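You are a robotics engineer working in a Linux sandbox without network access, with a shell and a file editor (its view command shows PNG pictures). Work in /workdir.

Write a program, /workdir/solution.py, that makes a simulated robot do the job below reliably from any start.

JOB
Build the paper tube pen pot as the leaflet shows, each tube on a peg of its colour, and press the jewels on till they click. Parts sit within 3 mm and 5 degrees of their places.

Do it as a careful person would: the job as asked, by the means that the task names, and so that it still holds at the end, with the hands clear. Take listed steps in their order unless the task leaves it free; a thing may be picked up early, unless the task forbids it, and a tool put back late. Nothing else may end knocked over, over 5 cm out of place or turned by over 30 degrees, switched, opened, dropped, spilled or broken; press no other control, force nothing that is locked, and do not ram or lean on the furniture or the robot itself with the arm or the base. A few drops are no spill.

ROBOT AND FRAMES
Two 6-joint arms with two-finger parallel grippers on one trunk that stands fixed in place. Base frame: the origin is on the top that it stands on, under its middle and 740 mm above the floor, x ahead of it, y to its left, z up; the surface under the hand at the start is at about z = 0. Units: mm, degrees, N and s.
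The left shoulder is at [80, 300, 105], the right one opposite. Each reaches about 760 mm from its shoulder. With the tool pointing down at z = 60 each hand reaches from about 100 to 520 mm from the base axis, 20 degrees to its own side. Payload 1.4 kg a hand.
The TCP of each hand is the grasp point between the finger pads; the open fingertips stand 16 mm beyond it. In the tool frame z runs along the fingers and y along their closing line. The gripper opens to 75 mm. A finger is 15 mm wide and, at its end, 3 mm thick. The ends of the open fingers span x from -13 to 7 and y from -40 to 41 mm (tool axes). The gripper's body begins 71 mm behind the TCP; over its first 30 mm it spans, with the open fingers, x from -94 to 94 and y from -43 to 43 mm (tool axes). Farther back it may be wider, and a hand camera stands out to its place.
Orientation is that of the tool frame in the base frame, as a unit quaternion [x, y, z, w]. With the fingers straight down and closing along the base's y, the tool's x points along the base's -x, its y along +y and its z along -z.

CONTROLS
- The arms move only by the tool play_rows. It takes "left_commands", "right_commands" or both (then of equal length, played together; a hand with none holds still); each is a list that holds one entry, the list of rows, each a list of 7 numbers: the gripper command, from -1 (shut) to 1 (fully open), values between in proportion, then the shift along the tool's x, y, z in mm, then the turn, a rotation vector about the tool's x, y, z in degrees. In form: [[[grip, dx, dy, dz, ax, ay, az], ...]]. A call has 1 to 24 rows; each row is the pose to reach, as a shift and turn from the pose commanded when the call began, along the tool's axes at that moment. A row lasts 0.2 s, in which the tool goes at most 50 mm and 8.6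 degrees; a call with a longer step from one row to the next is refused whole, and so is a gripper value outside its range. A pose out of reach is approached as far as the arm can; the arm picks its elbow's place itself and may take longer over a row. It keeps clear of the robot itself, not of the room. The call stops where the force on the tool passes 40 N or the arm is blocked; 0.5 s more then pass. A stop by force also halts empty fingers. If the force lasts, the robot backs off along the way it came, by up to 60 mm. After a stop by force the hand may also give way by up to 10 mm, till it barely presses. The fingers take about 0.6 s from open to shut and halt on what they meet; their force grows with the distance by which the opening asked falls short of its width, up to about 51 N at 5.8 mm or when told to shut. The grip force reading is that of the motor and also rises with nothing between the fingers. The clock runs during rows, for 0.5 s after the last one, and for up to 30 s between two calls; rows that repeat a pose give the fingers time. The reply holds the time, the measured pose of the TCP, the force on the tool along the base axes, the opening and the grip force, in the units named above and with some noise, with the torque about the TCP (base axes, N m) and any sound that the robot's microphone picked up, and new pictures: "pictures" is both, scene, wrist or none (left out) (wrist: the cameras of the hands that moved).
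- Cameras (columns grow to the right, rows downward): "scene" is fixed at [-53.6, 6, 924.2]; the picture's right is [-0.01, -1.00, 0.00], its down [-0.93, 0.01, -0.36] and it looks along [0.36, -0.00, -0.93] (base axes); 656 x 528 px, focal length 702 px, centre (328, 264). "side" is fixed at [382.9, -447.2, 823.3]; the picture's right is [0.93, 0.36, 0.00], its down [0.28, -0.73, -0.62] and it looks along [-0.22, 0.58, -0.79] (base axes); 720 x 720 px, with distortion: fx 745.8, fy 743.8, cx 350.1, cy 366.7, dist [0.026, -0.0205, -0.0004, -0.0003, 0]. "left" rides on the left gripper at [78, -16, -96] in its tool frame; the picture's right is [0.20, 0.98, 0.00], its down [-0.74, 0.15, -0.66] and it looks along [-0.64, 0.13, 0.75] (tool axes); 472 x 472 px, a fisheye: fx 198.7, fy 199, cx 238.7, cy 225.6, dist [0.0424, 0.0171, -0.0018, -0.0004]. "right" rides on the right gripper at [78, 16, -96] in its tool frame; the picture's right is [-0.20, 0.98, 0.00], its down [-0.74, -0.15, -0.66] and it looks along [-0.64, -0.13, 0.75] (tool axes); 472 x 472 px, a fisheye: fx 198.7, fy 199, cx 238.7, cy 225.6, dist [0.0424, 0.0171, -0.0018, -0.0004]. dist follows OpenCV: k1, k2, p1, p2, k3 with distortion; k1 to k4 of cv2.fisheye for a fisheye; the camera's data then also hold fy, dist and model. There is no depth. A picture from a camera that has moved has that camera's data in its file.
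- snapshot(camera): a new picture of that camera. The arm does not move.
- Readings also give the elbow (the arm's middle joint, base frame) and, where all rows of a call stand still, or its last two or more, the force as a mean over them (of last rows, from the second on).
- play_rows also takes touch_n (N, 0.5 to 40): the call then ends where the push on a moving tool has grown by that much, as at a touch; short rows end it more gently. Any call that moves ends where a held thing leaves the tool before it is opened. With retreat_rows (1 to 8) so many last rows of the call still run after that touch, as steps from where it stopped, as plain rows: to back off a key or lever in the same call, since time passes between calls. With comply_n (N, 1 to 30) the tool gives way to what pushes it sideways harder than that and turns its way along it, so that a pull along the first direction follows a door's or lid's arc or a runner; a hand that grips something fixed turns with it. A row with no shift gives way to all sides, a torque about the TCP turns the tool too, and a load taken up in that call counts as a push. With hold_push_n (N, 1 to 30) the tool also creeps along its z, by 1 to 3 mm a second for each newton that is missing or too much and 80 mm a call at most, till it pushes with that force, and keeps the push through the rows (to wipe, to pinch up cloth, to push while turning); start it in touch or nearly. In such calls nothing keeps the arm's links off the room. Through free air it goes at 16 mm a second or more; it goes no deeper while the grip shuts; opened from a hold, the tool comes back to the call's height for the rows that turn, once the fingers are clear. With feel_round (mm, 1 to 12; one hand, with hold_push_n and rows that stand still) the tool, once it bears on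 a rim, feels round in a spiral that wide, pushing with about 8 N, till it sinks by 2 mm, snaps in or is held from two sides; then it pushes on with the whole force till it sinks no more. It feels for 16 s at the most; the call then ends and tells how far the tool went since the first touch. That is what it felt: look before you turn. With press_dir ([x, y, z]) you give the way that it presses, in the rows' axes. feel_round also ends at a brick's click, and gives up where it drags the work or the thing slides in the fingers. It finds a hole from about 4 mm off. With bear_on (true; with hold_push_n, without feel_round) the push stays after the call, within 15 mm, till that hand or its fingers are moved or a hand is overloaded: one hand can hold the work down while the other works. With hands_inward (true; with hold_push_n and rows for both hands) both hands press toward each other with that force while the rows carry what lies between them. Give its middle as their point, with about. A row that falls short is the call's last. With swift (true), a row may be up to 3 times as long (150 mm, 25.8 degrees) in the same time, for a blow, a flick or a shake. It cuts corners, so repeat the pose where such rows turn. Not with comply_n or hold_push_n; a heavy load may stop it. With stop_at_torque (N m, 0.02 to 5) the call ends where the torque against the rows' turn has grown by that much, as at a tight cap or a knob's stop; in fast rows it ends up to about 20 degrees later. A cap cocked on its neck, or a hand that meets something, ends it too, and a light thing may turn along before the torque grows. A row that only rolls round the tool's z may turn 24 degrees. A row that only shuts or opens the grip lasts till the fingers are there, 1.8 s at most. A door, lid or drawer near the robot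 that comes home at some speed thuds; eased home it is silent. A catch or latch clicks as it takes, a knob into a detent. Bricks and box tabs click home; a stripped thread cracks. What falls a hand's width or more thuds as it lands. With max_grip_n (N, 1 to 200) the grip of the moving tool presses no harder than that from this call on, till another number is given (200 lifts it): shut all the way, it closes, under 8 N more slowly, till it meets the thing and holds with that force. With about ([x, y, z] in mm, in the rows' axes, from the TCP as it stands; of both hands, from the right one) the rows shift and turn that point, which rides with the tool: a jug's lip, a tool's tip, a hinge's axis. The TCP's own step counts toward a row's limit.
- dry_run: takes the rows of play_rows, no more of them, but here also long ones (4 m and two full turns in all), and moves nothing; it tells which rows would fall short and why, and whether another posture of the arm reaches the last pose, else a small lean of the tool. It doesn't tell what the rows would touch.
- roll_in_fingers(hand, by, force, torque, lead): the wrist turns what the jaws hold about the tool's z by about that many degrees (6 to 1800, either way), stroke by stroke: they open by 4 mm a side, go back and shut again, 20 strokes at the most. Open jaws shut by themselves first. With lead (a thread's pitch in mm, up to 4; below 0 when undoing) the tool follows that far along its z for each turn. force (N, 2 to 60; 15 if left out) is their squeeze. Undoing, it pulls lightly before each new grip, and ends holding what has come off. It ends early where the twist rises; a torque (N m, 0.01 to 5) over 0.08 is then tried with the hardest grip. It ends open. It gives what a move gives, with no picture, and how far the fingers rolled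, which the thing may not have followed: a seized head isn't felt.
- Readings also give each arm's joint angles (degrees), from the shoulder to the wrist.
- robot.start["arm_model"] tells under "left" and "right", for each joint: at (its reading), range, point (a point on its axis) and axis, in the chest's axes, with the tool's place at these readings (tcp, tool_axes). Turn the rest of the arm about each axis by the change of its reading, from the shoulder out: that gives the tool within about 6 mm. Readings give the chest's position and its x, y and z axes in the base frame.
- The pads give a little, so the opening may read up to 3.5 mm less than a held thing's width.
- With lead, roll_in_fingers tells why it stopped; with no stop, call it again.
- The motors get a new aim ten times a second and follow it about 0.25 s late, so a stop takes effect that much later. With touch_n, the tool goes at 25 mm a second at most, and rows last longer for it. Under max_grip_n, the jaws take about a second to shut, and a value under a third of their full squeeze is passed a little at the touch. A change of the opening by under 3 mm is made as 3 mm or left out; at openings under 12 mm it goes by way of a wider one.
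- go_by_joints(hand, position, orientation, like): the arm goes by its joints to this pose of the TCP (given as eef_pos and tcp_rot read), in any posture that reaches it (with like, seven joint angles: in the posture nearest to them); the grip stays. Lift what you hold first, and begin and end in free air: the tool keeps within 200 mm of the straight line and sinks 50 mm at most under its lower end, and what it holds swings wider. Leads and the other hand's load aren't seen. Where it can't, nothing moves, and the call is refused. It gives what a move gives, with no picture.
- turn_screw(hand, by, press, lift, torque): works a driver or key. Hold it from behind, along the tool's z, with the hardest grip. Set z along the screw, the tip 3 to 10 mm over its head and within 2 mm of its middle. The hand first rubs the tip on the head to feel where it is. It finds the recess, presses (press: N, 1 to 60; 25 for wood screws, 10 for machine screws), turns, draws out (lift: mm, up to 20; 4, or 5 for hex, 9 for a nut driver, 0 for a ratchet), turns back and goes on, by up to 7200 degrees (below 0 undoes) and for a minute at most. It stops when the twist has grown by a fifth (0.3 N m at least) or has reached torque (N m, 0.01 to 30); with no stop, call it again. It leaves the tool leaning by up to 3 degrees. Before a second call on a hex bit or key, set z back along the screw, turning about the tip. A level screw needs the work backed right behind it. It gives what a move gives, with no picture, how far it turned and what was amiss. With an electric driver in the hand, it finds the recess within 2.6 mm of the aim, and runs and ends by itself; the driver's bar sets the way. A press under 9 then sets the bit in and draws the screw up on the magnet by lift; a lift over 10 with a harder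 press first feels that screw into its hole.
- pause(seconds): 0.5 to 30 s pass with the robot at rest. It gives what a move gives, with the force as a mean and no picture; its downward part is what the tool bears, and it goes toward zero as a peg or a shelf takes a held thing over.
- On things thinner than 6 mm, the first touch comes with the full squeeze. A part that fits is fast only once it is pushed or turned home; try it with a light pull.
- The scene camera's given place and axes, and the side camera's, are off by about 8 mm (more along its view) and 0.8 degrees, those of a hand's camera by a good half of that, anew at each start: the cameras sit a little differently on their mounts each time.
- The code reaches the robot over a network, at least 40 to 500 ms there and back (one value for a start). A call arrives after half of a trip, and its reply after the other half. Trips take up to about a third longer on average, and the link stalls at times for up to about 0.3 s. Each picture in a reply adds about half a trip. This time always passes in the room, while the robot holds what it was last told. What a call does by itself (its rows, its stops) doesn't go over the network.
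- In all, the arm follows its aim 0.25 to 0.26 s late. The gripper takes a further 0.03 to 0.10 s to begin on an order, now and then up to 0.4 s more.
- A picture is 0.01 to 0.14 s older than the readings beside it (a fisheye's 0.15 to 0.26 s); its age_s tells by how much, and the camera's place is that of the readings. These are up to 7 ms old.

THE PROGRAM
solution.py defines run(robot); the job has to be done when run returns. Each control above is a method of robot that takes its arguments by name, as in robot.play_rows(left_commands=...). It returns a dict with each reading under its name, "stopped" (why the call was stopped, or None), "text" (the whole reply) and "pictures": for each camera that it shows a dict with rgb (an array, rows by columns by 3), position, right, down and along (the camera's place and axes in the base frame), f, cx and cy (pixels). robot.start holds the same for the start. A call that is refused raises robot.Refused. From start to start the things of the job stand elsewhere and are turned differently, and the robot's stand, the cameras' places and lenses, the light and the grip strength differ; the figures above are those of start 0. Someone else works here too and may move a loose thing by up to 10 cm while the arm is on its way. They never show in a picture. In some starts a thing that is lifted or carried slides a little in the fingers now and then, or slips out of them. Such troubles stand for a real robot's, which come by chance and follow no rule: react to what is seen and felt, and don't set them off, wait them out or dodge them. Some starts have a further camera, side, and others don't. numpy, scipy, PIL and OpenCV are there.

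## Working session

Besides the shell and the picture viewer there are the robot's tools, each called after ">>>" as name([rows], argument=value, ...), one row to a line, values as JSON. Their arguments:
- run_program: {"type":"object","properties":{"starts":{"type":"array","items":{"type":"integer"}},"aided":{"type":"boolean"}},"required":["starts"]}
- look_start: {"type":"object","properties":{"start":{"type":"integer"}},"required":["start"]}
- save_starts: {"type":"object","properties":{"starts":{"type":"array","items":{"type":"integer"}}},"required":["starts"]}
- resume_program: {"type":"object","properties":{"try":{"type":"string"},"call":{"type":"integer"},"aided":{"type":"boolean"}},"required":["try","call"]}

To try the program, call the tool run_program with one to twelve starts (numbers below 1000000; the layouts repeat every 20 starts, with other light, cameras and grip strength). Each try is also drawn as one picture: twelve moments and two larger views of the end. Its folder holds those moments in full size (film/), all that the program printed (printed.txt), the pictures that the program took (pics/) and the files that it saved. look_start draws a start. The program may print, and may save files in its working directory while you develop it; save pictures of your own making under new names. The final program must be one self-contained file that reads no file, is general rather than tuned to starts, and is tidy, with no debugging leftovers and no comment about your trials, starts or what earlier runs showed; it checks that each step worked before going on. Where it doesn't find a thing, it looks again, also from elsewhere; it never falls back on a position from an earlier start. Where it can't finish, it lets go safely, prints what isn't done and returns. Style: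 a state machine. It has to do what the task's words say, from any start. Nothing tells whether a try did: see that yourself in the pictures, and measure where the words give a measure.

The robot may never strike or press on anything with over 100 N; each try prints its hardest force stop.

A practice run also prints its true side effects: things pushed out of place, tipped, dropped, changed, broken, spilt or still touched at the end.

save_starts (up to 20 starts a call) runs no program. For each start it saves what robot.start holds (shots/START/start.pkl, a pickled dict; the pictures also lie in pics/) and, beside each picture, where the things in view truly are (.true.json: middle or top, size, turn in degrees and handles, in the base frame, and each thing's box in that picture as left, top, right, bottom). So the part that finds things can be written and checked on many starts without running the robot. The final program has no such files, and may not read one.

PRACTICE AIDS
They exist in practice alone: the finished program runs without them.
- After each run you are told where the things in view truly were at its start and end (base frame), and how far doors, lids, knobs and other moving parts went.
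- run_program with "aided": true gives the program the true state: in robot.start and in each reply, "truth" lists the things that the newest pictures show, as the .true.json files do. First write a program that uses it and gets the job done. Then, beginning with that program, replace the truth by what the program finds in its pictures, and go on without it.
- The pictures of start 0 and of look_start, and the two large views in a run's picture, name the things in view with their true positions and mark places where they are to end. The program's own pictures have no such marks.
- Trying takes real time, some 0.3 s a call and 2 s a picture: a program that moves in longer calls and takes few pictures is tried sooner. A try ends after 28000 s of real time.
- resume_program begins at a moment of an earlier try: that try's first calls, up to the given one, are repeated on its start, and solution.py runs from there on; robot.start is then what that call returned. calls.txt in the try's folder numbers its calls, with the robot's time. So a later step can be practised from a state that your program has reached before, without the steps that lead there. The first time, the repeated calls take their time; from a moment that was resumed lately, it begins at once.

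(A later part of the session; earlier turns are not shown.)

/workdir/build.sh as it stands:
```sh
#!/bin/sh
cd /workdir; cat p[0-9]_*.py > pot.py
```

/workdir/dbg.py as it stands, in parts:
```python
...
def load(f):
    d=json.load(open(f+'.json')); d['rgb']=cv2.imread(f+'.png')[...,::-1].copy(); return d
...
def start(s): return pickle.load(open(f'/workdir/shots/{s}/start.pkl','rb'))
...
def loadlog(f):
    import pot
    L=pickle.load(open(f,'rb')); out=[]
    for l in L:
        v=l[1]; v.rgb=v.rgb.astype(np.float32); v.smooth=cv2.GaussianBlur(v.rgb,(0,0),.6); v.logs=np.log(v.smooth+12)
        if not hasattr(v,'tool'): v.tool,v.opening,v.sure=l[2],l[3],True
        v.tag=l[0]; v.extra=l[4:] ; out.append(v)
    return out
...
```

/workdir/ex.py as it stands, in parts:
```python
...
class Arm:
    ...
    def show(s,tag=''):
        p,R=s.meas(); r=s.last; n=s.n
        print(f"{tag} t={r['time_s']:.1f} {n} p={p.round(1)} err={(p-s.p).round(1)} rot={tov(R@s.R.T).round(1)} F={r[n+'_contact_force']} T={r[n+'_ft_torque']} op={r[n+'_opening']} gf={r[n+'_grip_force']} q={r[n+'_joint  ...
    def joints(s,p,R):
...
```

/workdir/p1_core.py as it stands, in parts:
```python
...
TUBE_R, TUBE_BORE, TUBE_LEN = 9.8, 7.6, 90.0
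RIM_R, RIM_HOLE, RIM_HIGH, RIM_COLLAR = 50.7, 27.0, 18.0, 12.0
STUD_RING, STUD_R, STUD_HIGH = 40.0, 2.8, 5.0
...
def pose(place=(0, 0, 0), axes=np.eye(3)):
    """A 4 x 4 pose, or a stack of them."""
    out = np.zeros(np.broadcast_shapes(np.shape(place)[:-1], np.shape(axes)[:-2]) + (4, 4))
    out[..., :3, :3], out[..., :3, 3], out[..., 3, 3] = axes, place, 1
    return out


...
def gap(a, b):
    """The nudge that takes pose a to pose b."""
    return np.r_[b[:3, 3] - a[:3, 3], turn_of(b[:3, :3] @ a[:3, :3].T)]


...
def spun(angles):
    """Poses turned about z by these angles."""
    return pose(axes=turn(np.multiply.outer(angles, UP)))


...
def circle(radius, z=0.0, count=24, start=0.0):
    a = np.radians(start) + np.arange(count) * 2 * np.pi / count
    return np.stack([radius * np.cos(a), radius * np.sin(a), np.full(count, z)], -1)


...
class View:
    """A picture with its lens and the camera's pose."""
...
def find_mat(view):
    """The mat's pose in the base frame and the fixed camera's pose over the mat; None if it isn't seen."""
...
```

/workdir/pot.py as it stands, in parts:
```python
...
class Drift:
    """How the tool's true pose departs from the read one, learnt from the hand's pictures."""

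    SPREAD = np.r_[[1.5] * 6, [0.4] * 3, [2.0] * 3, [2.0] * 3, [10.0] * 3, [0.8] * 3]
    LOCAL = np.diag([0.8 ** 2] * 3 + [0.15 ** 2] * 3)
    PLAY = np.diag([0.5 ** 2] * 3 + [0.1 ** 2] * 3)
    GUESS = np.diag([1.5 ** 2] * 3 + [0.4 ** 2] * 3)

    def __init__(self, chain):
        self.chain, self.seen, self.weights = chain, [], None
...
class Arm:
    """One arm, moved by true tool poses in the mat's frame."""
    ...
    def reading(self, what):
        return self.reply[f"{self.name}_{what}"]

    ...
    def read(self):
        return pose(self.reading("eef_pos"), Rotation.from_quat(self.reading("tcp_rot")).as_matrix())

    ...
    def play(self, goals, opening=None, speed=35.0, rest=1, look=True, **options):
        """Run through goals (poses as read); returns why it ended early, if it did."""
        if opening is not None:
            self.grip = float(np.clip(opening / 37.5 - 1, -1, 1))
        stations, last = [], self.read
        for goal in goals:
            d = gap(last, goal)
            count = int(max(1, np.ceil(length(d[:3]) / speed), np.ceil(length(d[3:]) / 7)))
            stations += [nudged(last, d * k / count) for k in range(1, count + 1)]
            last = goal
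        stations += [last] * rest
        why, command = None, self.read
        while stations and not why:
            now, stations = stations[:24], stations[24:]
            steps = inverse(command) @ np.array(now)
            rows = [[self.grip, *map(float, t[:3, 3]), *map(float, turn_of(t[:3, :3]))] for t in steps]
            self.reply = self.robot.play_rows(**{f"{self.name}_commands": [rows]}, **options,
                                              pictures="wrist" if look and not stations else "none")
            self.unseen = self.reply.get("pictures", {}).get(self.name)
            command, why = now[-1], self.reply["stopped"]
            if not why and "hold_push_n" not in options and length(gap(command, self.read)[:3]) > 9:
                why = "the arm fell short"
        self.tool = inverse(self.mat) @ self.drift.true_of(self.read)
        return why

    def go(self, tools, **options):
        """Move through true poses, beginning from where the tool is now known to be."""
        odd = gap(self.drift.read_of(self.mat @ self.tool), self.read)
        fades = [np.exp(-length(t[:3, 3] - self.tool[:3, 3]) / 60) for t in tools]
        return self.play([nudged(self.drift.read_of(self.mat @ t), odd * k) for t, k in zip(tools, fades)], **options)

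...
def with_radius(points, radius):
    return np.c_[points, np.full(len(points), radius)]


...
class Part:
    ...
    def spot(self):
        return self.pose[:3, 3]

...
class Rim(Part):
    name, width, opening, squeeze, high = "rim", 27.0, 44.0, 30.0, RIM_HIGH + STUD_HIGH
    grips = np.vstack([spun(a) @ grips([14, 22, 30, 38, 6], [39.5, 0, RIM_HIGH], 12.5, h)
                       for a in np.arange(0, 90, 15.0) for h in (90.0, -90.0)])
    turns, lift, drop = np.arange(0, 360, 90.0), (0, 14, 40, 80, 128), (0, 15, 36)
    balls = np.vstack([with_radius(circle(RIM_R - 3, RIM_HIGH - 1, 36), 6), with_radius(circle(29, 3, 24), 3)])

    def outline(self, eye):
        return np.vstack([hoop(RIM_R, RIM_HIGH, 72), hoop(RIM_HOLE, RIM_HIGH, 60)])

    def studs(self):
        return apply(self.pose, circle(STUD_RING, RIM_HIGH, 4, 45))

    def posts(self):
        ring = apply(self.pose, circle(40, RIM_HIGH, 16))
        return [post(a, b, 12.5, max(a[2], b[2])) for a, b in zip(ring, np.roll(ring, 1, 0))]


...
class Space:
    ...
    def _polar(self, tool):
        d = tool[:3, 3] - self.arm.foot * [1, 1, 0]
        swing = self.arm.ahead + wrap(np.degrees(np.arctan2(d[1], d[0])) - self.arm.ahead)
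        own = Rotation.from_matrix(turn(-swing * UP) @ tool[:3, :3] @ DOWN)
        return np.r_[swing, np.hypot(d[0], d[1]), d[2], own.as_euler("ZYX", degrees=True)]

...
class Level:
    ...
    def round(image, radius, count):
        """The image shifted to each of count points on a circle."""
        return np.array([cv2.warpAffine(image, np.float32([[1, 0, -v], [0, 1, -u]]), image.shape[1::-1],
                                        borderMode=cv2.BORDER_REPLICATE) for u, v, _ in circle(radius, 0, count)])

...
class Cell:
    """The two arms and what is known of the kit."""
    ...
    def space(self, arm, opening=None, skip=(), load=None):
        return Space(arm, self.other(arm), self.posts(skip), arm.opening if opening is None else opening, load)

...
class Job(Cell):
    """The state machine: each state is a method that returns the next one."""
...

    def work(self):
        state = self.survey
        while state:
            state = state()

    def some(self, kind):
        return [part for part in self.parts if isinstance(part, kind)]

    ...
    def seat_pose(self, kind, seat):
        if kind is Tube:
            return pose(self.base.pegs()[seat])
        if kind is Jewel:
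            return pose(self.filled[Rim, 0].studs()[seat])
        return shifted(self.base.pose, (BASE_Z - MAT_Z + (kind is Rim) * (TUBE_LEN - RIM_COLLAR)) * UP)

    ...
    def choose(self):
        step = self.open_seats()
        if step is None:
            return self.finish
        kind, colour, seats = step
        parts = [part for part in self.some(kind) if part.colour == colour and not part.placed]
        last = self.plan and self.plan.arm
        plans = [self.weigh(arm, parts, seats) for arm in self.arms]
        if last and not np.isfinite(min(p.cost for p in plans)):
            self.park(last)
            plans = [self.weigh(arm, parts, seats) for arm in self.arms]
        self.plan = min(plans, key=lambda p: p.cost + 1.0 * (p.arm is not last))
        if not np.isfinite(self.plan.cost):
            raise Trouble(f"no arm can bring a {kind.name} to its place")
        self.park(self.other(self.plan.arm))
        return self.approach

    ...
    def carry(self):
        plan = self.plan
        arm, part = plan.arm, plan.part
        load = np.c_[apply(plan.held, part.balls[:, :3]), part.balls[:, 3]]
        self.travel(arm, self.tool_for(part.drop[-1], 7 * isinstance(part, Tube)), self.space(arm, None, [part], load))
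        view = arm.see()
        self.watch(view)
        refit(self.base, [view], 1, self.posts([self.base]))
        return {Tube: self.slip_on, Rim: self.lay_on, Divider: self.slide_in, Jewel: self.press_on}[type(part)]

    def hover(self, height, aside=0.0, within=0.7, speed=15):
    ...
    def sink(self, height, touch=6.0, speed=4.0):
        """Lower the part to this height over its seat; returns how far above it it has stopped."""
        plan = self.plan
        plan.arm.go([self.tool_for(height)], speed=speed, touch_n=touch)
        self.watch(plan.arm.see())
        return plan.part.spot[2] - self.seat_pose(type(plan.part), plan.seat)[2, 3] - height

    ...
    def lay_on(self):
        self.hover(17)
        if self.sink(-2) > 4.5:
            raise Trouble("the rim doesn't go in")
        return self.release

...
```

View /workdir/v/a.png

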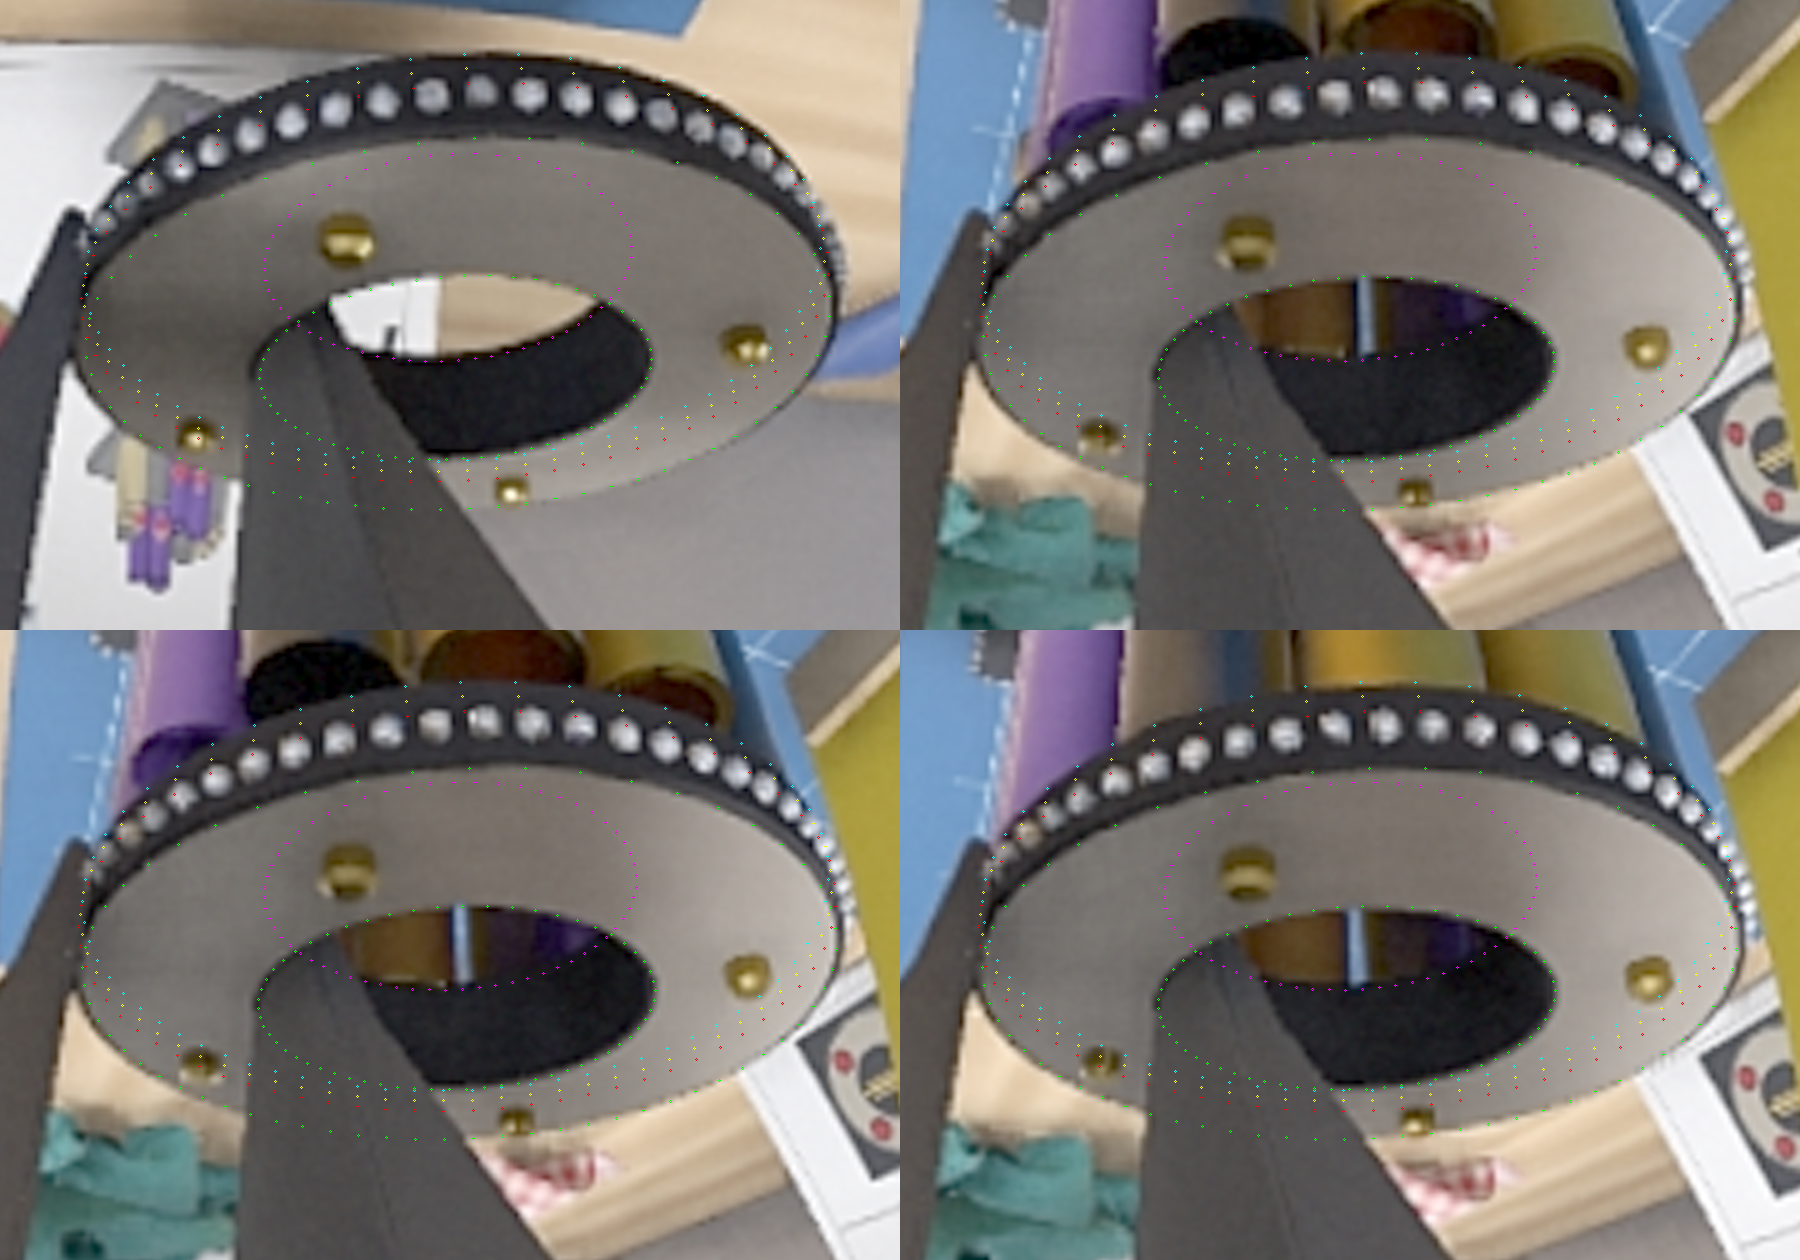

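```bash
cd /workdir && sed -i 's/RIM_R, RIM_HOLE, RIM_HIGH, RIM_COLLAR = 50.7, 27.0, 18.0, 12.0/RIM_R, RIM_HOLE, RIM_HIGH, RIM_COLLAR = 50.7, 27.0, 18.0, 8.0/' p1_core.py && python3 - <<'E'
s=open('p3_parts.py').read()
s=s.replace("[39.5, 0, RIM_HIGH], 12.5, h)","[39.5, 0, RIM_HIGH], 11.0, h)")
s=s.replace("with_radius(circle(RIM_R - 3, RIM_HIGH - 1, 36), 6)","with_radius(circle(RIM_R - 3, RIM_HIGH - 4, 36), 6)")
open('p3_parts.py','w').write(s)
s=open('p7_states.py').read()
s=s.replace("""        self.hover(17)
        if self.sink(-2)""","""        self.hover(12)
        self.hover(3)
        if self.sink(-1.5)""")
open('p7_states.py','w').write(s)
E
cat > ex3.py <<'E'
from pot import *
import pot, pickle, time, traceback
np.set_printoptions(suppress=True,linewidth=220,precision=1)
LOG=[]; OUT=[]; J=[None]; T=[0]; N=[0]; SNAP={}; MOVES=[]; STATE=['']; T0=time.process_time()
def say(*a): OUT.append(f'{T[0]:.0f}s #{N[0]} '+' '.join(map(str,a)))
def keep(tag,v,*extra):
    w=copy.copy(v); w.rgb=cv2.imencode('.png',v.rgb.astype(np.uint8))[1]; w.smooth=w.logs=None; w.call=N[0]; LOG.append((tag,w,None,None)+extra)
def dump():
    say('cpu',round(time.process_time()-T0))
    pickle.dump(LOG,open('log.pkl','wb')); pickle.dump(SNAP,open('snap.pkl','wb')); pickle.dump(MOVES,open('moves.pkl','wb')); open('out.txt','w').write('\n'.join(OUT)+'\n')
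class P(pickle.Pickler):
    def persistent_id(self,o):
        if o is ROBOT[0]: return 'robot'
        if isinstance(o,dict) and 'rgb' in o: return 'picture'
class U(pickle.Unpickler):
    def persistent_load(self,k): return ROBOT[0] if k=='robot' else None
ROBOT=[None]
def snap(j,state):
    import io
    b=io.BytesIO(); P(b).dump(j); SNAP[N[0]]=(state,b.getvalue())
def restore(robot,folder,call):
    import io
    ROBOT[0]=robot
    state,b=pickle.load(open(f'/workdir/runs/{folder}/snap.pkl','rb'))[call]
    j=U(io.BytesIO(b)).load(); J[0]=j; N[0]=call
    return j,state
def spy(robot):
    ROBOT[0]=robot
    play,shot=robot.play_rows,robot.snapshot
    def f(**k):
        r=play(**k); T[0]=r['time_s']; N[0]+=1
        x=[l[:150] for l in r['text'].split('\n') if not l.startswith(('left_','right_','chest','time','left joints','right joints','head pan','stops so far'))]
        n='left' if 'left_commands' in k else 'right'
        MOVES.append((N[0],STATE[0],n,k,{a:b for a,b in r.items() if a!='pictures'}))
        if x or 'hold_push_n' in k: say('   TEXT',x,r[n+'_contact_force'])
        return r
    def g(**k):
        N[0]+=1; return shot(**k)
    robot.play_rows,robot.snapshot=f,g
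    see=Arm.see
    def s(self,*a,**k):
        v=see(self,*a,**k); j=J[0]; p=j.plan
        v.read=self.read; v.arm=self.name
        keep(STATE[0],v,copy.deepcopy((j.base,j.parts,j.fixtures)),j.parts.index(p.part) if p and p.part in j.parts else None,p and p.held)
        if not v.sure: say('   grid lost',len(LOG)-1)
        return v
    Arm.see=s
    sc=Cell.scene
    def s2(self):
        v=sc(self); j=J[0]; keep('scene',v,copy.deepcopy((j.base,j.parts,j.fixtures)),None,None); return v
    Cell.scene=s2
    def wrapm(name,after):
        old=getattr(Job,name)
        def g(self,*a,**k):
            pre=self.plan and self.plan.held
            r=old(self,*a,**k); after(self,pre,r,a); return r
        setattr(Job,name,g)
    def aw(j,pre,r,a):
        p=j.plan; st=j.seat_pose(type(p.part),p.seat)
        say(f'    watch v{len(LOG)-1} d={gap(pre,p.held)} q={r:.2f} op={p.arm.opening} off={p.part.spot-st[:3,3]} tilt={p.part.tilt:.1f} F={p.arm.reading("contact_force")}')
    wrapm('watch',aw)
    for name in [n for n in STATES if hasattr(Job,n)]:
        def mk(name):
            old=getattr(Job,name)
            def g(self):
                STATE[0]=name
                if name in SNAPS: snap(self,name)
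                try: r=old(self)
                except Exception as e: say('TROUBLE in',name,repr(e),f'v{len(LOG)-1}'); raise
                p=self.plan
                if name in ('survey','search'): say(name,[(x.name[0],x.colour and x.colour[0]) for x in self.parts if x.name!='tube'],len(self.some(Tube)),f'v{len(LOG)-1}')
                if name=='choose' and p and r==self.approach:
                    t=p.part.pose@p.grip; c=self.space(p.arm)._polar(t)
                    say(f'CHOOSE {p.arm.name} {p.part.colour or ""} {p.part.name} at {p.part.spot[:2]} seat {p.seat} cost {p.cost:.1f} rel {c[3]:.0f} pitch {-c[4]:.0f} turn {p.goal}')
                if name=='check': say(f'  check v{len(LOG)-1}',gap(self.seat_pose(type(p.part),p.seat)@spun(p.goal),p.part.pose),r.__name__)
                return r
            g.__name__=name
            setattr(Job,name,g)
        mk(name)
    init=Job.__init__
    def i2(self,*a,**k): J[0]=self; self.plan=None; init(self,*a,**k)
    Job.__init__=i2
STATES=('survey','choose','approach','grasp','carry','slip_on','lay_on','slide_in','press_on','release','check','finish','recover','search','inspect','give_up','right_up','push_home','put_down')
SNAPS=('choose','search','recover','lay_on','slide_in','press_on','inspect')
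def dev(robot,go):
    spy(robot)
    try: go(robot)
    except Exception: say(traceback.format_exc()[-900:]); print(traceback.format_exc()[-120:])
    finally: dump()
def resume(robot,folder,call):
    j,state=restore(robot,folder,call); j.work(getattr(j,state))
E
python3 - <<'E'
s=open('p7_states.py').read()
s=s.replace("""    def work(self):
        state = self.survey
""","""    def work(self, state):
""")
open('p7_states.py','w').write(s)
s=open('dbg.py').read()
s=s.replace("v=l[1]; v.rgb=v.rgb.astype(np.float32);","v=l[1]; v.rgb=(v.rgb if v.rgb.ndim==3 else cv2.imdecode(v.rgb,1)).astype(np.float32);")
open('dbg.py','w').write(s)
E
cat > solution.py <<'E'
import sys
sys.path.insert(0,'/workdir')
from ex3 import *
def main(r):
    j=Job(r,*find_mat(View(r.start['pictures']['scene']))); j.work(j.survey)
def run(robot):
    dev(robot,main)
E
./build.sh && python3 -c "import solution"
```

```text
(no output)
```

>>> run_program(starts=[0,41,42,43])

```text
start 0: the program ran to its end; ended at 552 s after 236 calls; force stops 0; side effects: pp divider is still touched; picture: runs/012_start0/film.png
truly, at the start (base frame, mm): gold paper tube middle [254.0, 215.0, 53.0], turned -90.0 degrees; black paper tube middle [199.0, 162.0, 53.0], turned -90.0 degrees; purple paper tube middle [199.0, -121.0, 53.0], turned -90.0 degrees; purple paper tube middle [254.0, 268.0, 53.0], turned -90.0 degrees; black paper tube middle [254.0, -121.0, 53.0], turned -90.0 degrees; gold paper tube middle [199.0, 268.0, 53.0], turned -90.0 degrees; gold paper tube middle [199.0, -68.0, 53.0], turned -90.0 degrees; black paper tube middle [199.0, -174.0, 53.0], turned -90.0 degrees; purple paper tube middle [254.0, -174.0, 53.0], turned -90.0 degrees; purple paper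 tube middle [199.0, 215.0, 53.0], turned -90.0 degrees; black paper tube middle [254.0, 162.0, 53.0], turned -90.0 degrees; gold paper tube middle [254.0, -68.0, 53.0], turned -90.0 degrees; glitter rim middle [393.0, 200.0, 20.0], turned -102.0 degrees; pot divider middle [359.0, 47.0, 68.0], turned -90.0 degrees; red jewel middle [406.0, 107.0, 16.0], turned -178.0 degrees; red jewel middle [452.0, -35.0, 16.0], turned 99.0 degrees
truly, at the end (base frame, mm): gold paper tube middle [247.0, 86.0, 67.0], turned -105.0 degrees; black paper tube middle [208.0, 76.0, 67.0], turned -15.0 degrees; purple paper tube middle [198.0, 37.0, 67.0], turned -59.0 degrees; purple paper tube middle [276.0, 58.0, 67.0], turned -152.0 degrees; black paper tube middle [208.0, 19.0, 67.0], turned -76.0 degrees; gold paper tube middle [227.0, 8.0, 67.0], turned -120.0 degrees; gold paper tube middle [227.0, 86.0, 67.0], turned -15.0 degrees; black paper tube middle [266.0, 19.0, 67.0], turned -135.0 degrees; purple paper tube middle [198.0, 57.0, 67.0], turned -134.0 degrees; purple paper tube middle [276.0, 36.0, 67.0], turned -180.0 degrees; black paper tube middle [265.0, 76.0, 67.0], turned -77.0 degrees; gold paper tube middle [248.0, 8.0, 67.0], turned -90.0 degrees; glitter rim middle [237.0, 46.0, 115.0], turned 178.0 degrees; pot divider middle [237.0, 46.0, 92.0], turned -90.0 degrees; red jewel middle [406.0, 107.0, 16.0], turned -178.0 degrees; red jewel middle [452.0, -35.0, 16.0], turned 99.0 degrees
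r/pot.py", line 1471, in slide_in
    raise Trouble("the divider doesn't go in")
pot.Trouble: the divider doesn't go in

start 41: the program ran to its end; ended at 492 s after 226 calls; force stops 0; side effects: pp divider is still touched; picture: runs/012_start41/film.png
truly, at the start (base frame, mm): gold paper tube middle [304.0, 215.0, 53.0], turned -90.0 degrees; black paper tube middle [249.0, 162.0, 53.0], turned -90.0 degrees; purple paper tube middle [249.0, -121.0, 53.0], turned -90.0 degrees; purple paper tube middle [304.0, 268.0, 53.0], turned -90.0 degrees; black paper tube middle [304.0, -121.0, 53.0], turned -90.0 degrees; gold paper tube middle [249.0, 268.0, 53.0], turned -90.0 degrees; gold paper tube middle [249.0, -68.0, 53.0], turned -90.0 degrees; black paper tube middle [249.0, -174.0, 53.0], turned -90.0 degrees; purple paper tube middle [304.0, -174.0, 53.0], turned -90.0 degrees; purple paper tube middle [249.0, 215.0, 53.0], turned -90.0 degrees; black paper tube middle [304.0, 162.0, 53.0], turned -90.0 degrees; gold paper tube middle [304.0, -68.0, 53.0], turned -90.0 degrees; glitter rim middle [443.0, 238.0, 20.0], turned -88.0 degrees; pot divider middle [409.0, 47.0, 68.0], turned -90.0 degrees; red jewel middle [502.0, 136.0, 16.0], turned 9.0 degrees; red jewel middle [400.0, -132.0, 16.0], turned 45.0 degrees
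truly, at the end (base frame, mm): gold paper tube middle [276.0, 86.0, 67.0], turned -134.0 degrees; black paper tube middle [258.0, 76.0, 67.0], turned -15.0 degrees; purple paper tube middle [326.0, 57.0, 67.0], turned -90.0 degrees; purple paper tube middle [248.0, 36.0, 67.0], turned -135.0 degrees; black paper tube middle [258.0, 18.0, 67.0], turned -76.0 degrees; gold paper tube middle [298.0, 86.0, 67.0], turned -106.0 degrees; gold paper tube middle [276.0, 8.0, 67.0], turned -18.0 degrees; black paper tube middle [316.0, 18.0, 67.0], turned -45.0 degrees; purple paper tube middle [248.0, 57.0, 67.0], turned -118.0 degrees; purple paper tube middle [326.0, 36.0, 67.0], turned -165.0 degrees; black paper tube middle [315.0, 75.0, 67.0], turned -78.0 degrees; gold paper tube middle [297.0, 7.0, 67.0], turned -91.0 degrees; glitter rim middle [287.0, 45.0, 115.0], turned -92.0 degrees; pot divider middle [287.0, 44.0, 94.0], turned -90.0 degrees; red jewel middle [502.0, 136.0, 16.0], turned 9.0 degrees; red jewel middle [400.0, -132.0, 16.0], turned 45.0 degrees
r/pot.py", line 1471, in slide_in
    raise Trouble("the divider doesn't go in")
pot.Trouble: the divider doesn't go in

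start 42: the program ran to its end; ended at 496 s after 224 calls; force stops 0; side effects: pp divider is still touched; picture: runs/012_start42/film.png
truly, at the start (base frame, mm): gold paper tube middle [254.0, 215.0, 53.0], turned -90.0 degrees; black paper tube middle [199.0, 162.0, 53.0], turned -90.0 degrees; purple paper tube middle [199.0, -121.0, 53.0], turned -90.0 degrees; purple paper tube middle [254.0, 268.0, 53.0], turned -90.0 degrees; black paper tube middle [254.0, -121.0, 53.0], turned -90.0 degrees; gold paper tube middle [199.0, 268.0, 53.0], turned -90.0 degrees; gold paper tube middle [199.0, -68.0, 53.0], turned -90.0 degrees; black paper tube middle [199.0, -174.0, 53.0], turned -90.0 degrees; purple paper tube middle [254.0, -174.0, 53.0], turned -90.0 degrees; purple paper tube middle [199.0, 215.0, 53.0], turned -90.0 degrees; black paper tube middle [254.0, 162.0, 53.0], turned -90.0 degrees; gold paper tube middle [254.0, -68.0, 53.0], turned -90.0 degrees; glitter rim middle [369.0, 197.0, 20.0], turned -90.0 degrees; pot divider middle [359.0, 47.0, 68.0], turned -90.0 degrees; red jewel middle [452.0, 232.0, 16.0], turned -69.0 degrees; red jewel middle [390.0, -45.0, 16.0], turned -8.0 degrees
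truly, at the end (base frame, mm): gold paper tube middle [248.0, 7.0, 67.0], turned -133.0 degrees; black paper tube middle [266.0, 18.0, 67.0], turned 7.0 degrees; purple paper tube middle [198.0, 36.0, 67.0], turned -92.0 degrees; purple paper tube middle [276.0, 57.0, 67.0], turned -165.0 degrees; black paper tube middle [209.0, 18.0, 67.0], turned -90.0 degrees; gold paper tube middle [227.0, 86.0, 67.0], turned -121.0 degrees; gold paper tube middle [248.0, 87.0, 67.0], turned -119.0 degrees; black paper tube middle [208.0, 75.0, 67.0], turned -30.0 degrees; purple paper tube middle [198.0, 57.0, 67.0], turned -105.0 degrees; purple paper tube middle [276.0, 36.0, 67.0], turned 180.0 degrees; black paper tube middle [266.0, 76.0, 67.0], turned -90.0 degrees; gold paper tube middle [227.0, 7.0, 67.0], turned -59.0 degrees; glitter rim middle [238.0, 44.0, 115.0], turned -84.0 degrees; pot divider middle [239.0, 43.0, 169.0], turned -89.0 degrees; red jewel middle [452.0, 232.0, 16.0], turned -69.0 degrees; red jewel middle [390.0, -45.0, 16.0], turned -8.0 degrees
n the tool changed by as much as was asked; the commanded pose now lies on the row's line, as far along as the tool got

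start 43: the program ran to its end; ended at 507 s after 250 calls; force stops 0; side effects: pp divider is still touched; picture: runs/012_start43/film.png
truly, at the start (base frame, mm): gold paper tube middle [304.0, 315.0, 53.0], turned -90.0 degrees; black paper tube middle [249.0, 262.0, 53.0], turned -90.0 degrees; purple paper tube middle [249.0, -21.0, 53.0], turned -90.0 degrees; purple paper tube middle [304.0, 368.0, 53.0], turned -90.0 degrees; black paper tube middle [304.0, -21.0, 53.0], turned -90.0 degrees; gold paper tube middle [249.0, 368.0, 53.0], turned -90.0 degrees; gold paper tube middle [249.0, 32.0, 53.0], turned -90.0 degrees; black paper tube middle [249.0, -74.0, 53.0], turned -90.0 degrees; purple paper tube middle [304.0, -74.0, 53.0], turned -90.0 degrees; purple paper tube middle [249.0, 315.0, 53.0], turned -90.0 degrees; black paper tube middle [304.0, 262.0, 53.0], turned -90.0 degrees; gold paper tube middle [304.0, 32.0, 53.0], turned -90.0 degrees; glitter rim middle [439.0, 259.0, 20.0], turned -132.0 degrees; pot divider middle [409.0, 147.0, 68.0], turned -90.0 degrees; red jewel middle [499.0, 72.0, 16.0], turned -172.0 degrees; red jewel middle [451.0, 122.0, 16.0], turned -67.0 degrees
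truly, at the end (base frame, mm): gold paper tube middle [298.0, 186.0, 67.0], turned -121.0 degrees; black paper tube middle [316.0, 118.0, 67.0], turned -15.0 degrees; purple paper tube middle [326.0, 137.0, 67.0], turned -90.0 degrees; purple paper tube middle [326.0, 157.0, 67.0], turned -179.0 degrees; black paper tube middle [258.0, 118.0, 67.0], turned -75.0 degrees; gold paper tube middle [277.0, 186.0, 67.0], turned -149.0 degrees; gold paper tube middle [277.0, 107.0, 67.0], turned -28.0 degrees; black paper tube middle [258.0, 176.0, 67.0], turned -30.0 degrees; purple paper tube middle [248.0, 137.0, 67.0], turned -90.0 degrees; purple paper tube middle [248.0, 157.0, 67.0], turned 151.0 degrees; black paper tube middle [315.0, 176.0, 67.0], turned -105.0 degrees; gold paper tube middle [298.0, 107.0, 67.0], turned -59.0 degrees; glitter rim middle [287.0, 144.0, 115.0], turned -173.0 degrees; pot divider middle [288.0, 143.0, 170.0], turned -89.0 degrees; red jewel middle [499.0, 72.0, 16.0], turned -173.0 degrees; red jewel middle [451.0, 122.0, 16.0], turned -67.0 degrees
n the tool changed by as much as was asked; the commanded pose now lies on the row's line, as far along as the tool got
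```

```bash
cd /workdir && for s in 0 41 42 43; do echo "== $s"; grep -n -A40 "CHOOSE .* rim" runs/012_start$s/out.txt | grep -v -E '^\S+\s+(File|~|try|state|raise|return|go|j=)' | cut -c1-190 | head -30; tail -1 runs/012_start$s/out.txt; done
```

```text
== 0
120:482s #205 CHOOSE left  rim at [154.8 153.6] seat 0 cost 0.6 rel 11 pitch 22 turn -90.0
121-496s #210     watch v203 d=[ 0.8  0.1 -1.7 -1.4  0.5 -0.4] q=0.91 op=25.6 off=[158.3 152.9  32.4] tilt=1.2 F=[-1.0, 0.9, -0.3]
122-501s #211     watch v204 d=[ 0.3 -0.  -0.2 -0.4  0.3 -0. ] q=0.90 op=25.6 off=[ 0.6  2.7 36.6] tilt=0.6 F=[1.4, -0.2, 0.6]
123-504s #212     watch v205 d=[ 0.  -0.1 -0.1  0.1 -0.1 -0. ] q=0.97 op=25.6 off=[-0.9  0.8 12.5] tilt=0.1 F=[0.5, -0.3, -0.3]
124-505s #213     watch v206 d=[ 0.1 -0.1 -0.1  0.1  0.  -0.1] q=0.96 op=25.6 off=[-1.1 -0.1 12.1] tilt=0.1 F=[-0.1, 0.8, -0.3]
125-507s #214     watch v207 d=[ 0.  -0.2 -0.2  0.1 -0.  -0.1] q=0.95 op=25.6 off=[-0.5 -1.2 12.6] tilt=0.2 F=[-0.7, 0.2, 0.9]
126-508s #215     watch v208 d=[ 0.1 -0.1 -0.1  0.1  0.  -0.1] q=0.96 op=25.6 off=[-0.3 -1.  12. ] tilt=0.4 F=[0.1, -0.4, 0.0]
127-512s #217     watch v210 d=[ 0.  -0.1 -0.  -0.   0.  -0. ] q=0.97 op=25.6 off=[0.6 0.6 4.1] tilt=0.5 F=[-0.2, 0.0, -0.6]
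128-513s #218     watch v211 d=[ 0.  -0.1 -0.   0.1 -0.  -0. ] q=0.96 op=25.6 off=[-0.7  1.   2.3] tilt=0.2 F=[0.5, -0.4, -0.3]
129-514s #219     watch v212 d=[ 0.  -0.  -0.1 -0.   0.  -0. ] q=0.98 op=25.6 off=[-0.5 -0.2  3.1] tilt=0.1 F=[-0.7, 1.4, -0.4]
130-516s #220    TEXT ["stopped in row 3 (left hand): the force on the tool changed by as much as was asked; the commanded pose now lies on the row's line, as far along as th"] [-0.6, -0.6, 
131-516s #220     watch v213 d=[ 0. -0. -0.  0. -0. -0.] q=0.99 op=25.6 off=[-0.  -0.7  0.2] tilt=0.2 F=[-0.6, -0.6, 0.4]
132-520s #222   check v214 [ 0.2 -0.7 -0.2  0.  -0.  -2. ] choose
133-520s #222 CHOOSE left  divider at [120.3   0.1] seat 0 cost 2.0 rel -51 pitch 30 turn 0.0
134-533s #228     watch v220 d=[-0.7  0.7  0.2 -0.4 -0.2  0. ] q=0.98 op=2.1 off=[123.1   1.   41.3] tilt=0.8 F=[0.1, -0.2, -0.4]
135-537s #229     watch v221 d=[-0.1  0.  -0.   0.  -0.   0.2] q=0.97 op=2.1 off=[  0.5  -0.3 110.8] tilt=0.6 F=[0.0, 0.8, -0.7]
136-539s #230     watch v222 d=[-0.4  0.1  0.2 -0.  -0.2  0.1] q=0.97 op=2.1 off=[ -1.7   1.3 102.3] tilt=0.3 F=[0.7, -0.3, 0.0]
137-540s #231     watch v223 d=[-0.1 -0.  -0.   0.   0.   0. ] q=0.98 op=2.1 off=[ -1.5  -0.8 103.2] tilt=0.4 F=[-0.5, -0.9, 0.0]
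138-542s #232     watch v224 d=[-0.2  0.1  0.  -0.  -0.1  0. ] q=0.99 op=2.1 off=[ -0.5  -0.7 103. ] tilt=0.2 F=[-0.5, -0.4, 0.0]
139-546s #233     watch v225 d=[ 0.1 -0.2 -0.2  0.2  0.1  0.1] q=0.95 op=2.1 off=[ 0.6  1.3 35.8] tilt=0.2 F=[0.1, -0.3, 0.1]
140-547s #234     watch v226 d=[-0.1 -0.4 -0.   0.3 -0.  -0.1] q=0.94 op=2.1 off=[ 0.6  0.6 36.1] tilt=0.2 F=[-0.1, 0.5, -0.8]
141-549s #235     watch v227 d=[ 0.3  0.7 -0.1 -0.3  0.2  0.1] q=0.95 op=2.1 off=[ 0.2  0.  35.8] tilt=0.4 F=[0.8, 0.3, 0.1]
142-552s #236    TEXT ["stopped in row 9 (left hand): the force on the tool changed by as much as was asked; the commanded pose now lies on the row's line, as far along as th"] [-0.7, 0.5, -
143-552s #236     watch v228 d=[ 0.1  0.  -0.   0.1  0.   0.1] q=0.80 op=2.1 off=[-0.2 -0.3 10. ] tilt=0.2 F=[-0.7, 0.5, -0.4]
144-552s #236 TROUBLE in slide_in Trouble("the divider doesn't go in") v228
145-552s #236 Traceback (most recent call last):
159-pot.Trouble: the divider doesn't go in
160-
552s #236 cpu 37
== 41
122:432s #196 CHOOSE left  rim at [154.9 191.6] seat 0 cost 0.5 rel -13 pitch 22 turn 0.0
123-445s #202     watch v195 d=[ 1.1  0.2 -2.3 -2.3  0.4 -0.5] q=0.89 op=26.0 off=[158.  190.3  32.5] tilt=2.1 F=[-0.6, 0.0, -0.4]
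124-448s #203     watch v196 d=[ 0.4 -0.1 -0.5 -0.1  0.3 -0.2] q=0.90 op=26.0 off=[-0.2 -1.3 35.8] tilt=0.3 F=[1.2, -0.7, 0.8]
125-451s #204     watch v197 d=[ 0.2 -0.1 -0.2  0.1  0.1 -0.1] q=0.92 op=26.0 off=[-0.2 -0.7 11.7] tilt=0.3 F=[0.7, -2.0, 1.2]
126-452s #205     watch v198 d=[ 0.2 -0.2 -0.3 -0.1  0.1 -0.1] q=0.92 op=26.0 off=[ 0.6  0.5 11.7] tilt=0.3 F=[0.5, -1.0, 0.1]
127-453s #206     watch v199 d=[ 0.4 -0.2 -0.4 -0.2  0.2 -0.2] q=0.93 op=26.0 off=[-0.   0.6 12.5] tilt=0.4 F=[0.3, -0.9, -0.1]
128-455s #207     watch v200 d=[ 0.2 -0.2 -0.3  0.   0.1 -0.1] q=0.92 op=26.0 off=[-0.2 -0.3  3.6] tilt=0.1 F=[0.6, 0.8, 0.2]
129-456s #208     watch v201 d=[ 0.1 -0.1 -0.1 -0.   0.1 -0.1] q=0.92 op=26.0 off=[-0.6  0.1  2.1] tilt=0.1 F=[1.0, -0.6, 0.2]
130-457s #209     watch v202 d=[ 0.2 -0.1 -0.2 -0.   0.1 -0.1] q=0.93 op=26.0 off=[-0.3  0.2  2.6] tilt=0.0 F=[-1.5, 0.8, -1.4]
131-459s #210     watch v203 d=[ 0.1 -0.1 -0.2 -0.   0.3 -0.1] q=0.94 op=26.0 off=[0.3 0.  1.3] tilt=0.2 F=[0.2, -0.5, 2.2]
132-462s #212   check v204 [ 0.7 -0.2  0.6 -0.1  0.4 -3.4] choose
133-462s #212 CHOOSE left  divider at [120.4   0.2] seat 0 cost 3.7 rel -55 pitch 38 turn 0.0
134-475s #218     watch v210 d=[-0.7  0.5  0.3 -0.2 -0.3  0.2] q=0.99 op=2.0 off=[123.7   1.2  42. ] tilt=0.5 F=[0.6, -0.1, 1.0]
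135-479s #219     watch v211 d=[ 0.2  0.1 -0.2  0.1  0.1  0.2] q=0.99 op=2.0 off=[ -1.5  -0.6 109.7] tilt=0.2 F=[0.2, 0.4, -0.9]
136-480s #220     watch v212 d=[ 0.2 -0.1 -0.2  0.1  0.1  0.1] q=0.99 op=2.0 off=[ -0.9   0.4 102.5] tilt=0.5 F=[0.1, 0.2, -0.2]
137-482s #221     watch v213 d=[-0.1  0.1 -0.1 -0.   0.   0. ] q=0.98 op=2.0 off=[  1.   -0.2 102. ] tilt=0.2 F=[0.2, -0.3, 0.9]
138-483s #222     watch v214 d=[ 0.  -0.  -0.2 -0.   0.1 -0. ] q=0.98 op=2.0 off=[  1.3   0.1 102.5] tilt=0.2 F=[0.1, -1.0, -0.6]
139-484s #223     watch v215 d=[-0. -0. -0.  0.  0. -0.] q=0.99 op=2.0 off=[  0.4   0.1 102.9] tilt=0.1 F=[0.1, 0.3, 0.7]
140-488s #224     watch v216 d=[ 0.1  0.3 -0.2 -0.1  0.1  0.1] q=0.96 op=2.0 off=[-0.2  0.7 37.7] tilt=0.3 F=[1.4, 1.1, 0.6]
141-489s #225     watch v217 d=[ 0.1  0.  -0.2 -0.   0.1  0. ] q=0.86 op=2.0 off=[-0.3 -0.  36.2] tilt=0.1 F=[1.0, 0.0, 0.2]
142-492s #226    TEXT ["stopped in row 9 (left hand): the force on the tool changed by as much as was asked; the commanded pose now lies on the row's line, as far along as th"] [-0.4, 1.0, -
143-492s #226     watch v218 d=[ 0.   0.2  0.1 -0.  -0.   0.1] q=0.83 op=2.0 off=[ 0.1  0.1 12.1] tilt=0.3 F=[-0.4, 1.0, -0.9]
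144-492s #226 TROUBLE in slide_in Trouble("the divider doesn't go in") v218
145-492s #226 Traceback (most recent call last):
159-pot.Trouble: the divider doesn't go in
160-
161-492s #226 cpu 37
492s #226 cpu 37
== 42
118:439s #196 CHOOSE left  rim at [130.7 150.5] seat 0 cost 0.5 rel -19 pitch 22 turn 0.0
119-454s #202     watch v194 d=[ 0.5 -0.5 -2.2  2.4  0.4  0.2] q=0.91 op=25.4 off=[135.6 149.2  34. ] tilt=2.1 F=[-0.5, 0.6, -1.2]
120-456s #203     watch v195 d=[ 0.2  0.1 -0.2  0.   0.1  0.1] q=0.89 op=25.4 off=[-0.9 -0.6 36.7] tilt=0.1 F=[0.9, -0.3, 0.4]
121-459s #204     watch v196 d=[ 0.1  0.  -0.2 -0.   0.1  0.1] q=0.89 op=25.4 off=[-1.4  0.9 12.2] tilt=0.5 F=[-0.3, 0.5, 0.2]
122-460s #205     watch v197 d=[ 0.1  0.1 -0.1  0.  -0.   0. ] q=0.89 op=25.4 off=[ 0.6  0.3 11.6] tilt=0.2 F=[0.8, -1.2, -0.2]
123-461s #206     watch v198 d=[-0.   0.   0.  -0.1 -0.   0. ] q=0.88 op=25.4 off=[ 0.9  0.  12.5] tilt=0.2 F=[-0.6, 0.0, 0.2]
124-463s #207     watch v199 d=[-0. -0. -0.  0. -0.  0.] q=0.89 op=25.4 off=[ 0.6  0.2 12.1] tilt=0.0 F=[0.1, 0.0, -0.7]
125-464s #208     watch v200 d=[ 0.  -0.  -0.   0.1 -0.  -0. ] q=0.90 op=25.4 off=[0.  0.8 2.7] tilt=0.1 F=[0.3, -0.9, 0.1]
126-466s #209     watch v201 d=[-0. -0. -0. -0. -0.  0.] q=0.89 op=25.4 off=[-0.4  0.   2.8] tilt=0.0 F=[1.0, 0.1, -0.5]
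127-467s #210     watch v202 d=[ 0.1  0.1 -0.1  0.   0.1  0. ] q=0.89 op=25.4 off=[ 0.1 -0.8  0.2] tilt=0.1 F=[-0.5, 1.1, 3.0]
128-471s #212   check v203 [-0.3 -0.6  0.   0.2 -0.1  5.7] choose
129-471s #212 CHOOSE left  divider at [120.3   0.2] seat 0 cost 1.6 rel -50 pitch 30 turn 0.0
130-487s #220     watch v211 d=[-0.5  0.5 -0.1 -0.3 -0.1  0.1] q=0.99 op=2.3 off=[122.4   2.   41.9] tilt=0.7 F=[-0.8, 0.1, -0.9]
131-491s #221     watch v212 d=[ 0.3  0.2 -0.4 -0.1  0.3  0.1] q=0.97 op=2.3 off=[ -0.5  -1.2 110.9] tilt=0.1 F=[-0.4, 0.7, 0.3]
132-492s #222     watch v213 d=[ 0.6 -0.1 -0.4  0.1  0.4  0. ] q=0.97 op=2.3 off=[ -2.2   0.8 102.3] tilt=0.6 F=[0.6, -1.0, -0.1]
133-494s #223     watch v214 d=[-0.   0.1 -0.1 -0.1  0.   0. ] q=0.99 op=2.3 off=[  0.6   0.  103.2] tilt=0.3 F=[-0.2, -0.3, 0.7]
134-496s #224    TEXT ["stopped in row 2 (left hand): the force on the tool changed by as much as was asked; the commanded pose now lies on the row's line, as far along as th"] [-0.4, 0.1, 0
135-496s #224 TROUBLE in slide_in Trouble("the left hand met something: stopped in row 2 (left hand): the force on the tool changed by as much as was asked; the commanded pose now lies on th
136-496s #224 ine 5, in main
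145-    self.hover(36)
148-    self.settle(self.plan.arm, goal, within, speed=speed, touch_n=8)
152-pot.Trouble: the left hand met something: stopped in row 2 (left hand): the force on the tool changed by as much as was asked; the commanded pose now lies on the row's line, as far along
153-
154-496s #224 cpu 37
496s #224 cpu 37
== 43
125:438s #212 CHOOSE left  rim at [150.9 112.4] seat 0 cost 0.6 rel 22 pitch 22 turn -90.0
126-459s #222     watch v215 d=[ 0.7 -0.5 -1.   1.8  1.1  0.1] q=0.23 op=25.2 off=[153.7 115.7  33. ] tilt=1.7 F=[-1.4, -0.4, 0.2]
127-461s #223     watch v216 d=[ 0.1 -0.2 -0.5  0.9 -0.  -0. ] q=0.33 op=25.2 off=[ 2.2 -1.3 34.7] tilt=0.9 F=[-1.0, 0.2, -0.5]
128-463s #224     watch v217 d=[-0.2 -0.  -0.2  0.5 -0.1 -0.1] q=0.28 op=25.2 off=[-1.3 -0.7 14.2] tilt=1.5 F=[0.3, 0.2, 2.6]
129-465s #225     watch v218 d=[ 0.  -0.3 -0.5  1.1 -0.2 -0. ] q=0.31 op=25.1 off=[-1.2 -2.3 13.1] tilt=1.5 F=[-0.2, 0.4, 2.4]
130-466s #226     watch v219 d=[ 0.2 -0.4 -0.7  1.3 -0.4  0.1] q=0.28 op=24.9 off=[-0.4 -2.7 12.9] tilt=1.8 F=[-0.5, 0.2, 2.4]
131-467s #227     watch v220 d=[-0.  -0.3 -0.5  0.8 -0.3  0. ] q=0.27 op=24.8 off=[ 0.4 -2.  13.7] tilt=1.2 F=[0.2, 0.9, 2.4]
132-470s #229     watch v222 d=[ 0.5 -0.1  0.6  0.3 -1.2  0.2] q=0.58 op=24.6 off=[ 1.2 -1.6  3.9] tilt=1.8 F=[-0.7, -0.3, 5.6]
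133-471s #230     watch v223 d=[ 0.6  0.3  1.3 -0.4  0.8  0. ] q=0.95 op=24.6 off=[0.5 0.5 0.5] tilt=0.6 F=[-0.1, 0.8, 3.6]
134-472s #231     watch v224 d=[-0.2 -0.   0.1  0.2 -0.3 -0.1] q=0.96 op=24.6 off=[1.  1.5 0.7] tilt=0.7 F=[0.1, -0.6, 2.6]
135-474s #232     watch v225 d=[-0.1 -0.   0.1  0.  -0.  -0. ] q=0.97 op=24.6 off=[-0.5  4.6  1.6] tilt=1.2 F=[1.1, -1.8, 0.3]
136-476s #234    TEXT ["stopped in row 3 (left hand): the force on the tool changed by as much as was asked; the commanded pose now lies on the row's line, as far along as th"] [0.5, 0.3, 0.
137-476s #234     watch v227 d=[-0.   0.   0.  -0.1  0.   0. ] q=0.94 op=24.6 off=[0.1 1.6 0.3] tilt=0.3 F=[0.5, 0.3, 0.3]
138-480s #236   check v228 [ 0.2 -0.2  0.2  0.2 -0.   6.2] choose
139-480s #236 CHOOSE left  divider at [120.1  -0. ] seat 0 cost 4.8 rel -65 pitch 46 turn 0.0
140-494s #243     watch v235 d=[-0.8  0.5  0.8 -0.3 -0.5  0.2] q=1.00 op=2.2 off=[125.    1.3  40.7] tilt=0.9 F=[-0.8, 0.0, -0.1]
141-499s #244     watch v236 d=[-0.   0.4  0.1 -0.1 -0.   0.2] q=0.97 op=2.2 off=[  1.4  -3.2 111.2] tilt=0.5 F=[0.0, 0.2, -0.8]
142-500s #245     watch v237 d=[ 0.4  0.  -0.2 -0.   0.2  0. ] q=1.00 op=2.2 off=[ -1.4   0.8 101.9] tilt=0.6 F=[0.7, 0.0, 0.3]
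143-502s #246     watch v238 d=[ 0.1  0.  -0.1  0.   0.1  0. ] q=0.99 op=2.2 off=[  1.5   0.  103.1] tilt=0.1 F=[-1.3, -0.2, -0.8]
144-503s #247     watch v239 d=[ 0.  0. -0.  0.  0.  0.] q=0.98 op=2.2 off=[  1.1   0.6 102.4] tilt=0.2 F=[0.4, 0.3, -0.6]
145-504s #248     watch v240 d=[ 0. -0.  0.  0.  0.  0.] q=0.98 op=2.2 off=[  0.    1.1 103.4] tilt=0.2 F=[0.4, -0.2, 0.3]
146-507s #250    TEXT ["stopped in row 2 (left hand): the force on the tool changed by as much as was asked; the commanded pose now lies on the row's line, as far along as th"] [-0.1, 0.2, -
147-507s #250 TROUBLE in slide_in Trouble("the left hand met something: stopped in row 2 (left hand): the force on the tool changed by as much as was asked; the commanded pose now lies on th
148-507s #250 ine 5, in main
157-    self.hover(36)
160-    self.settle(self.plan.arm, goal, within, speed=speed, touch_n=8)
164-pot.Trouble: the left hand met something: stopped in row 2 (left hand): the force on the tool changed by as much as was asked; the commanded pose now lies on the row's line, as far along
165-
507s #250 cpu 39
```

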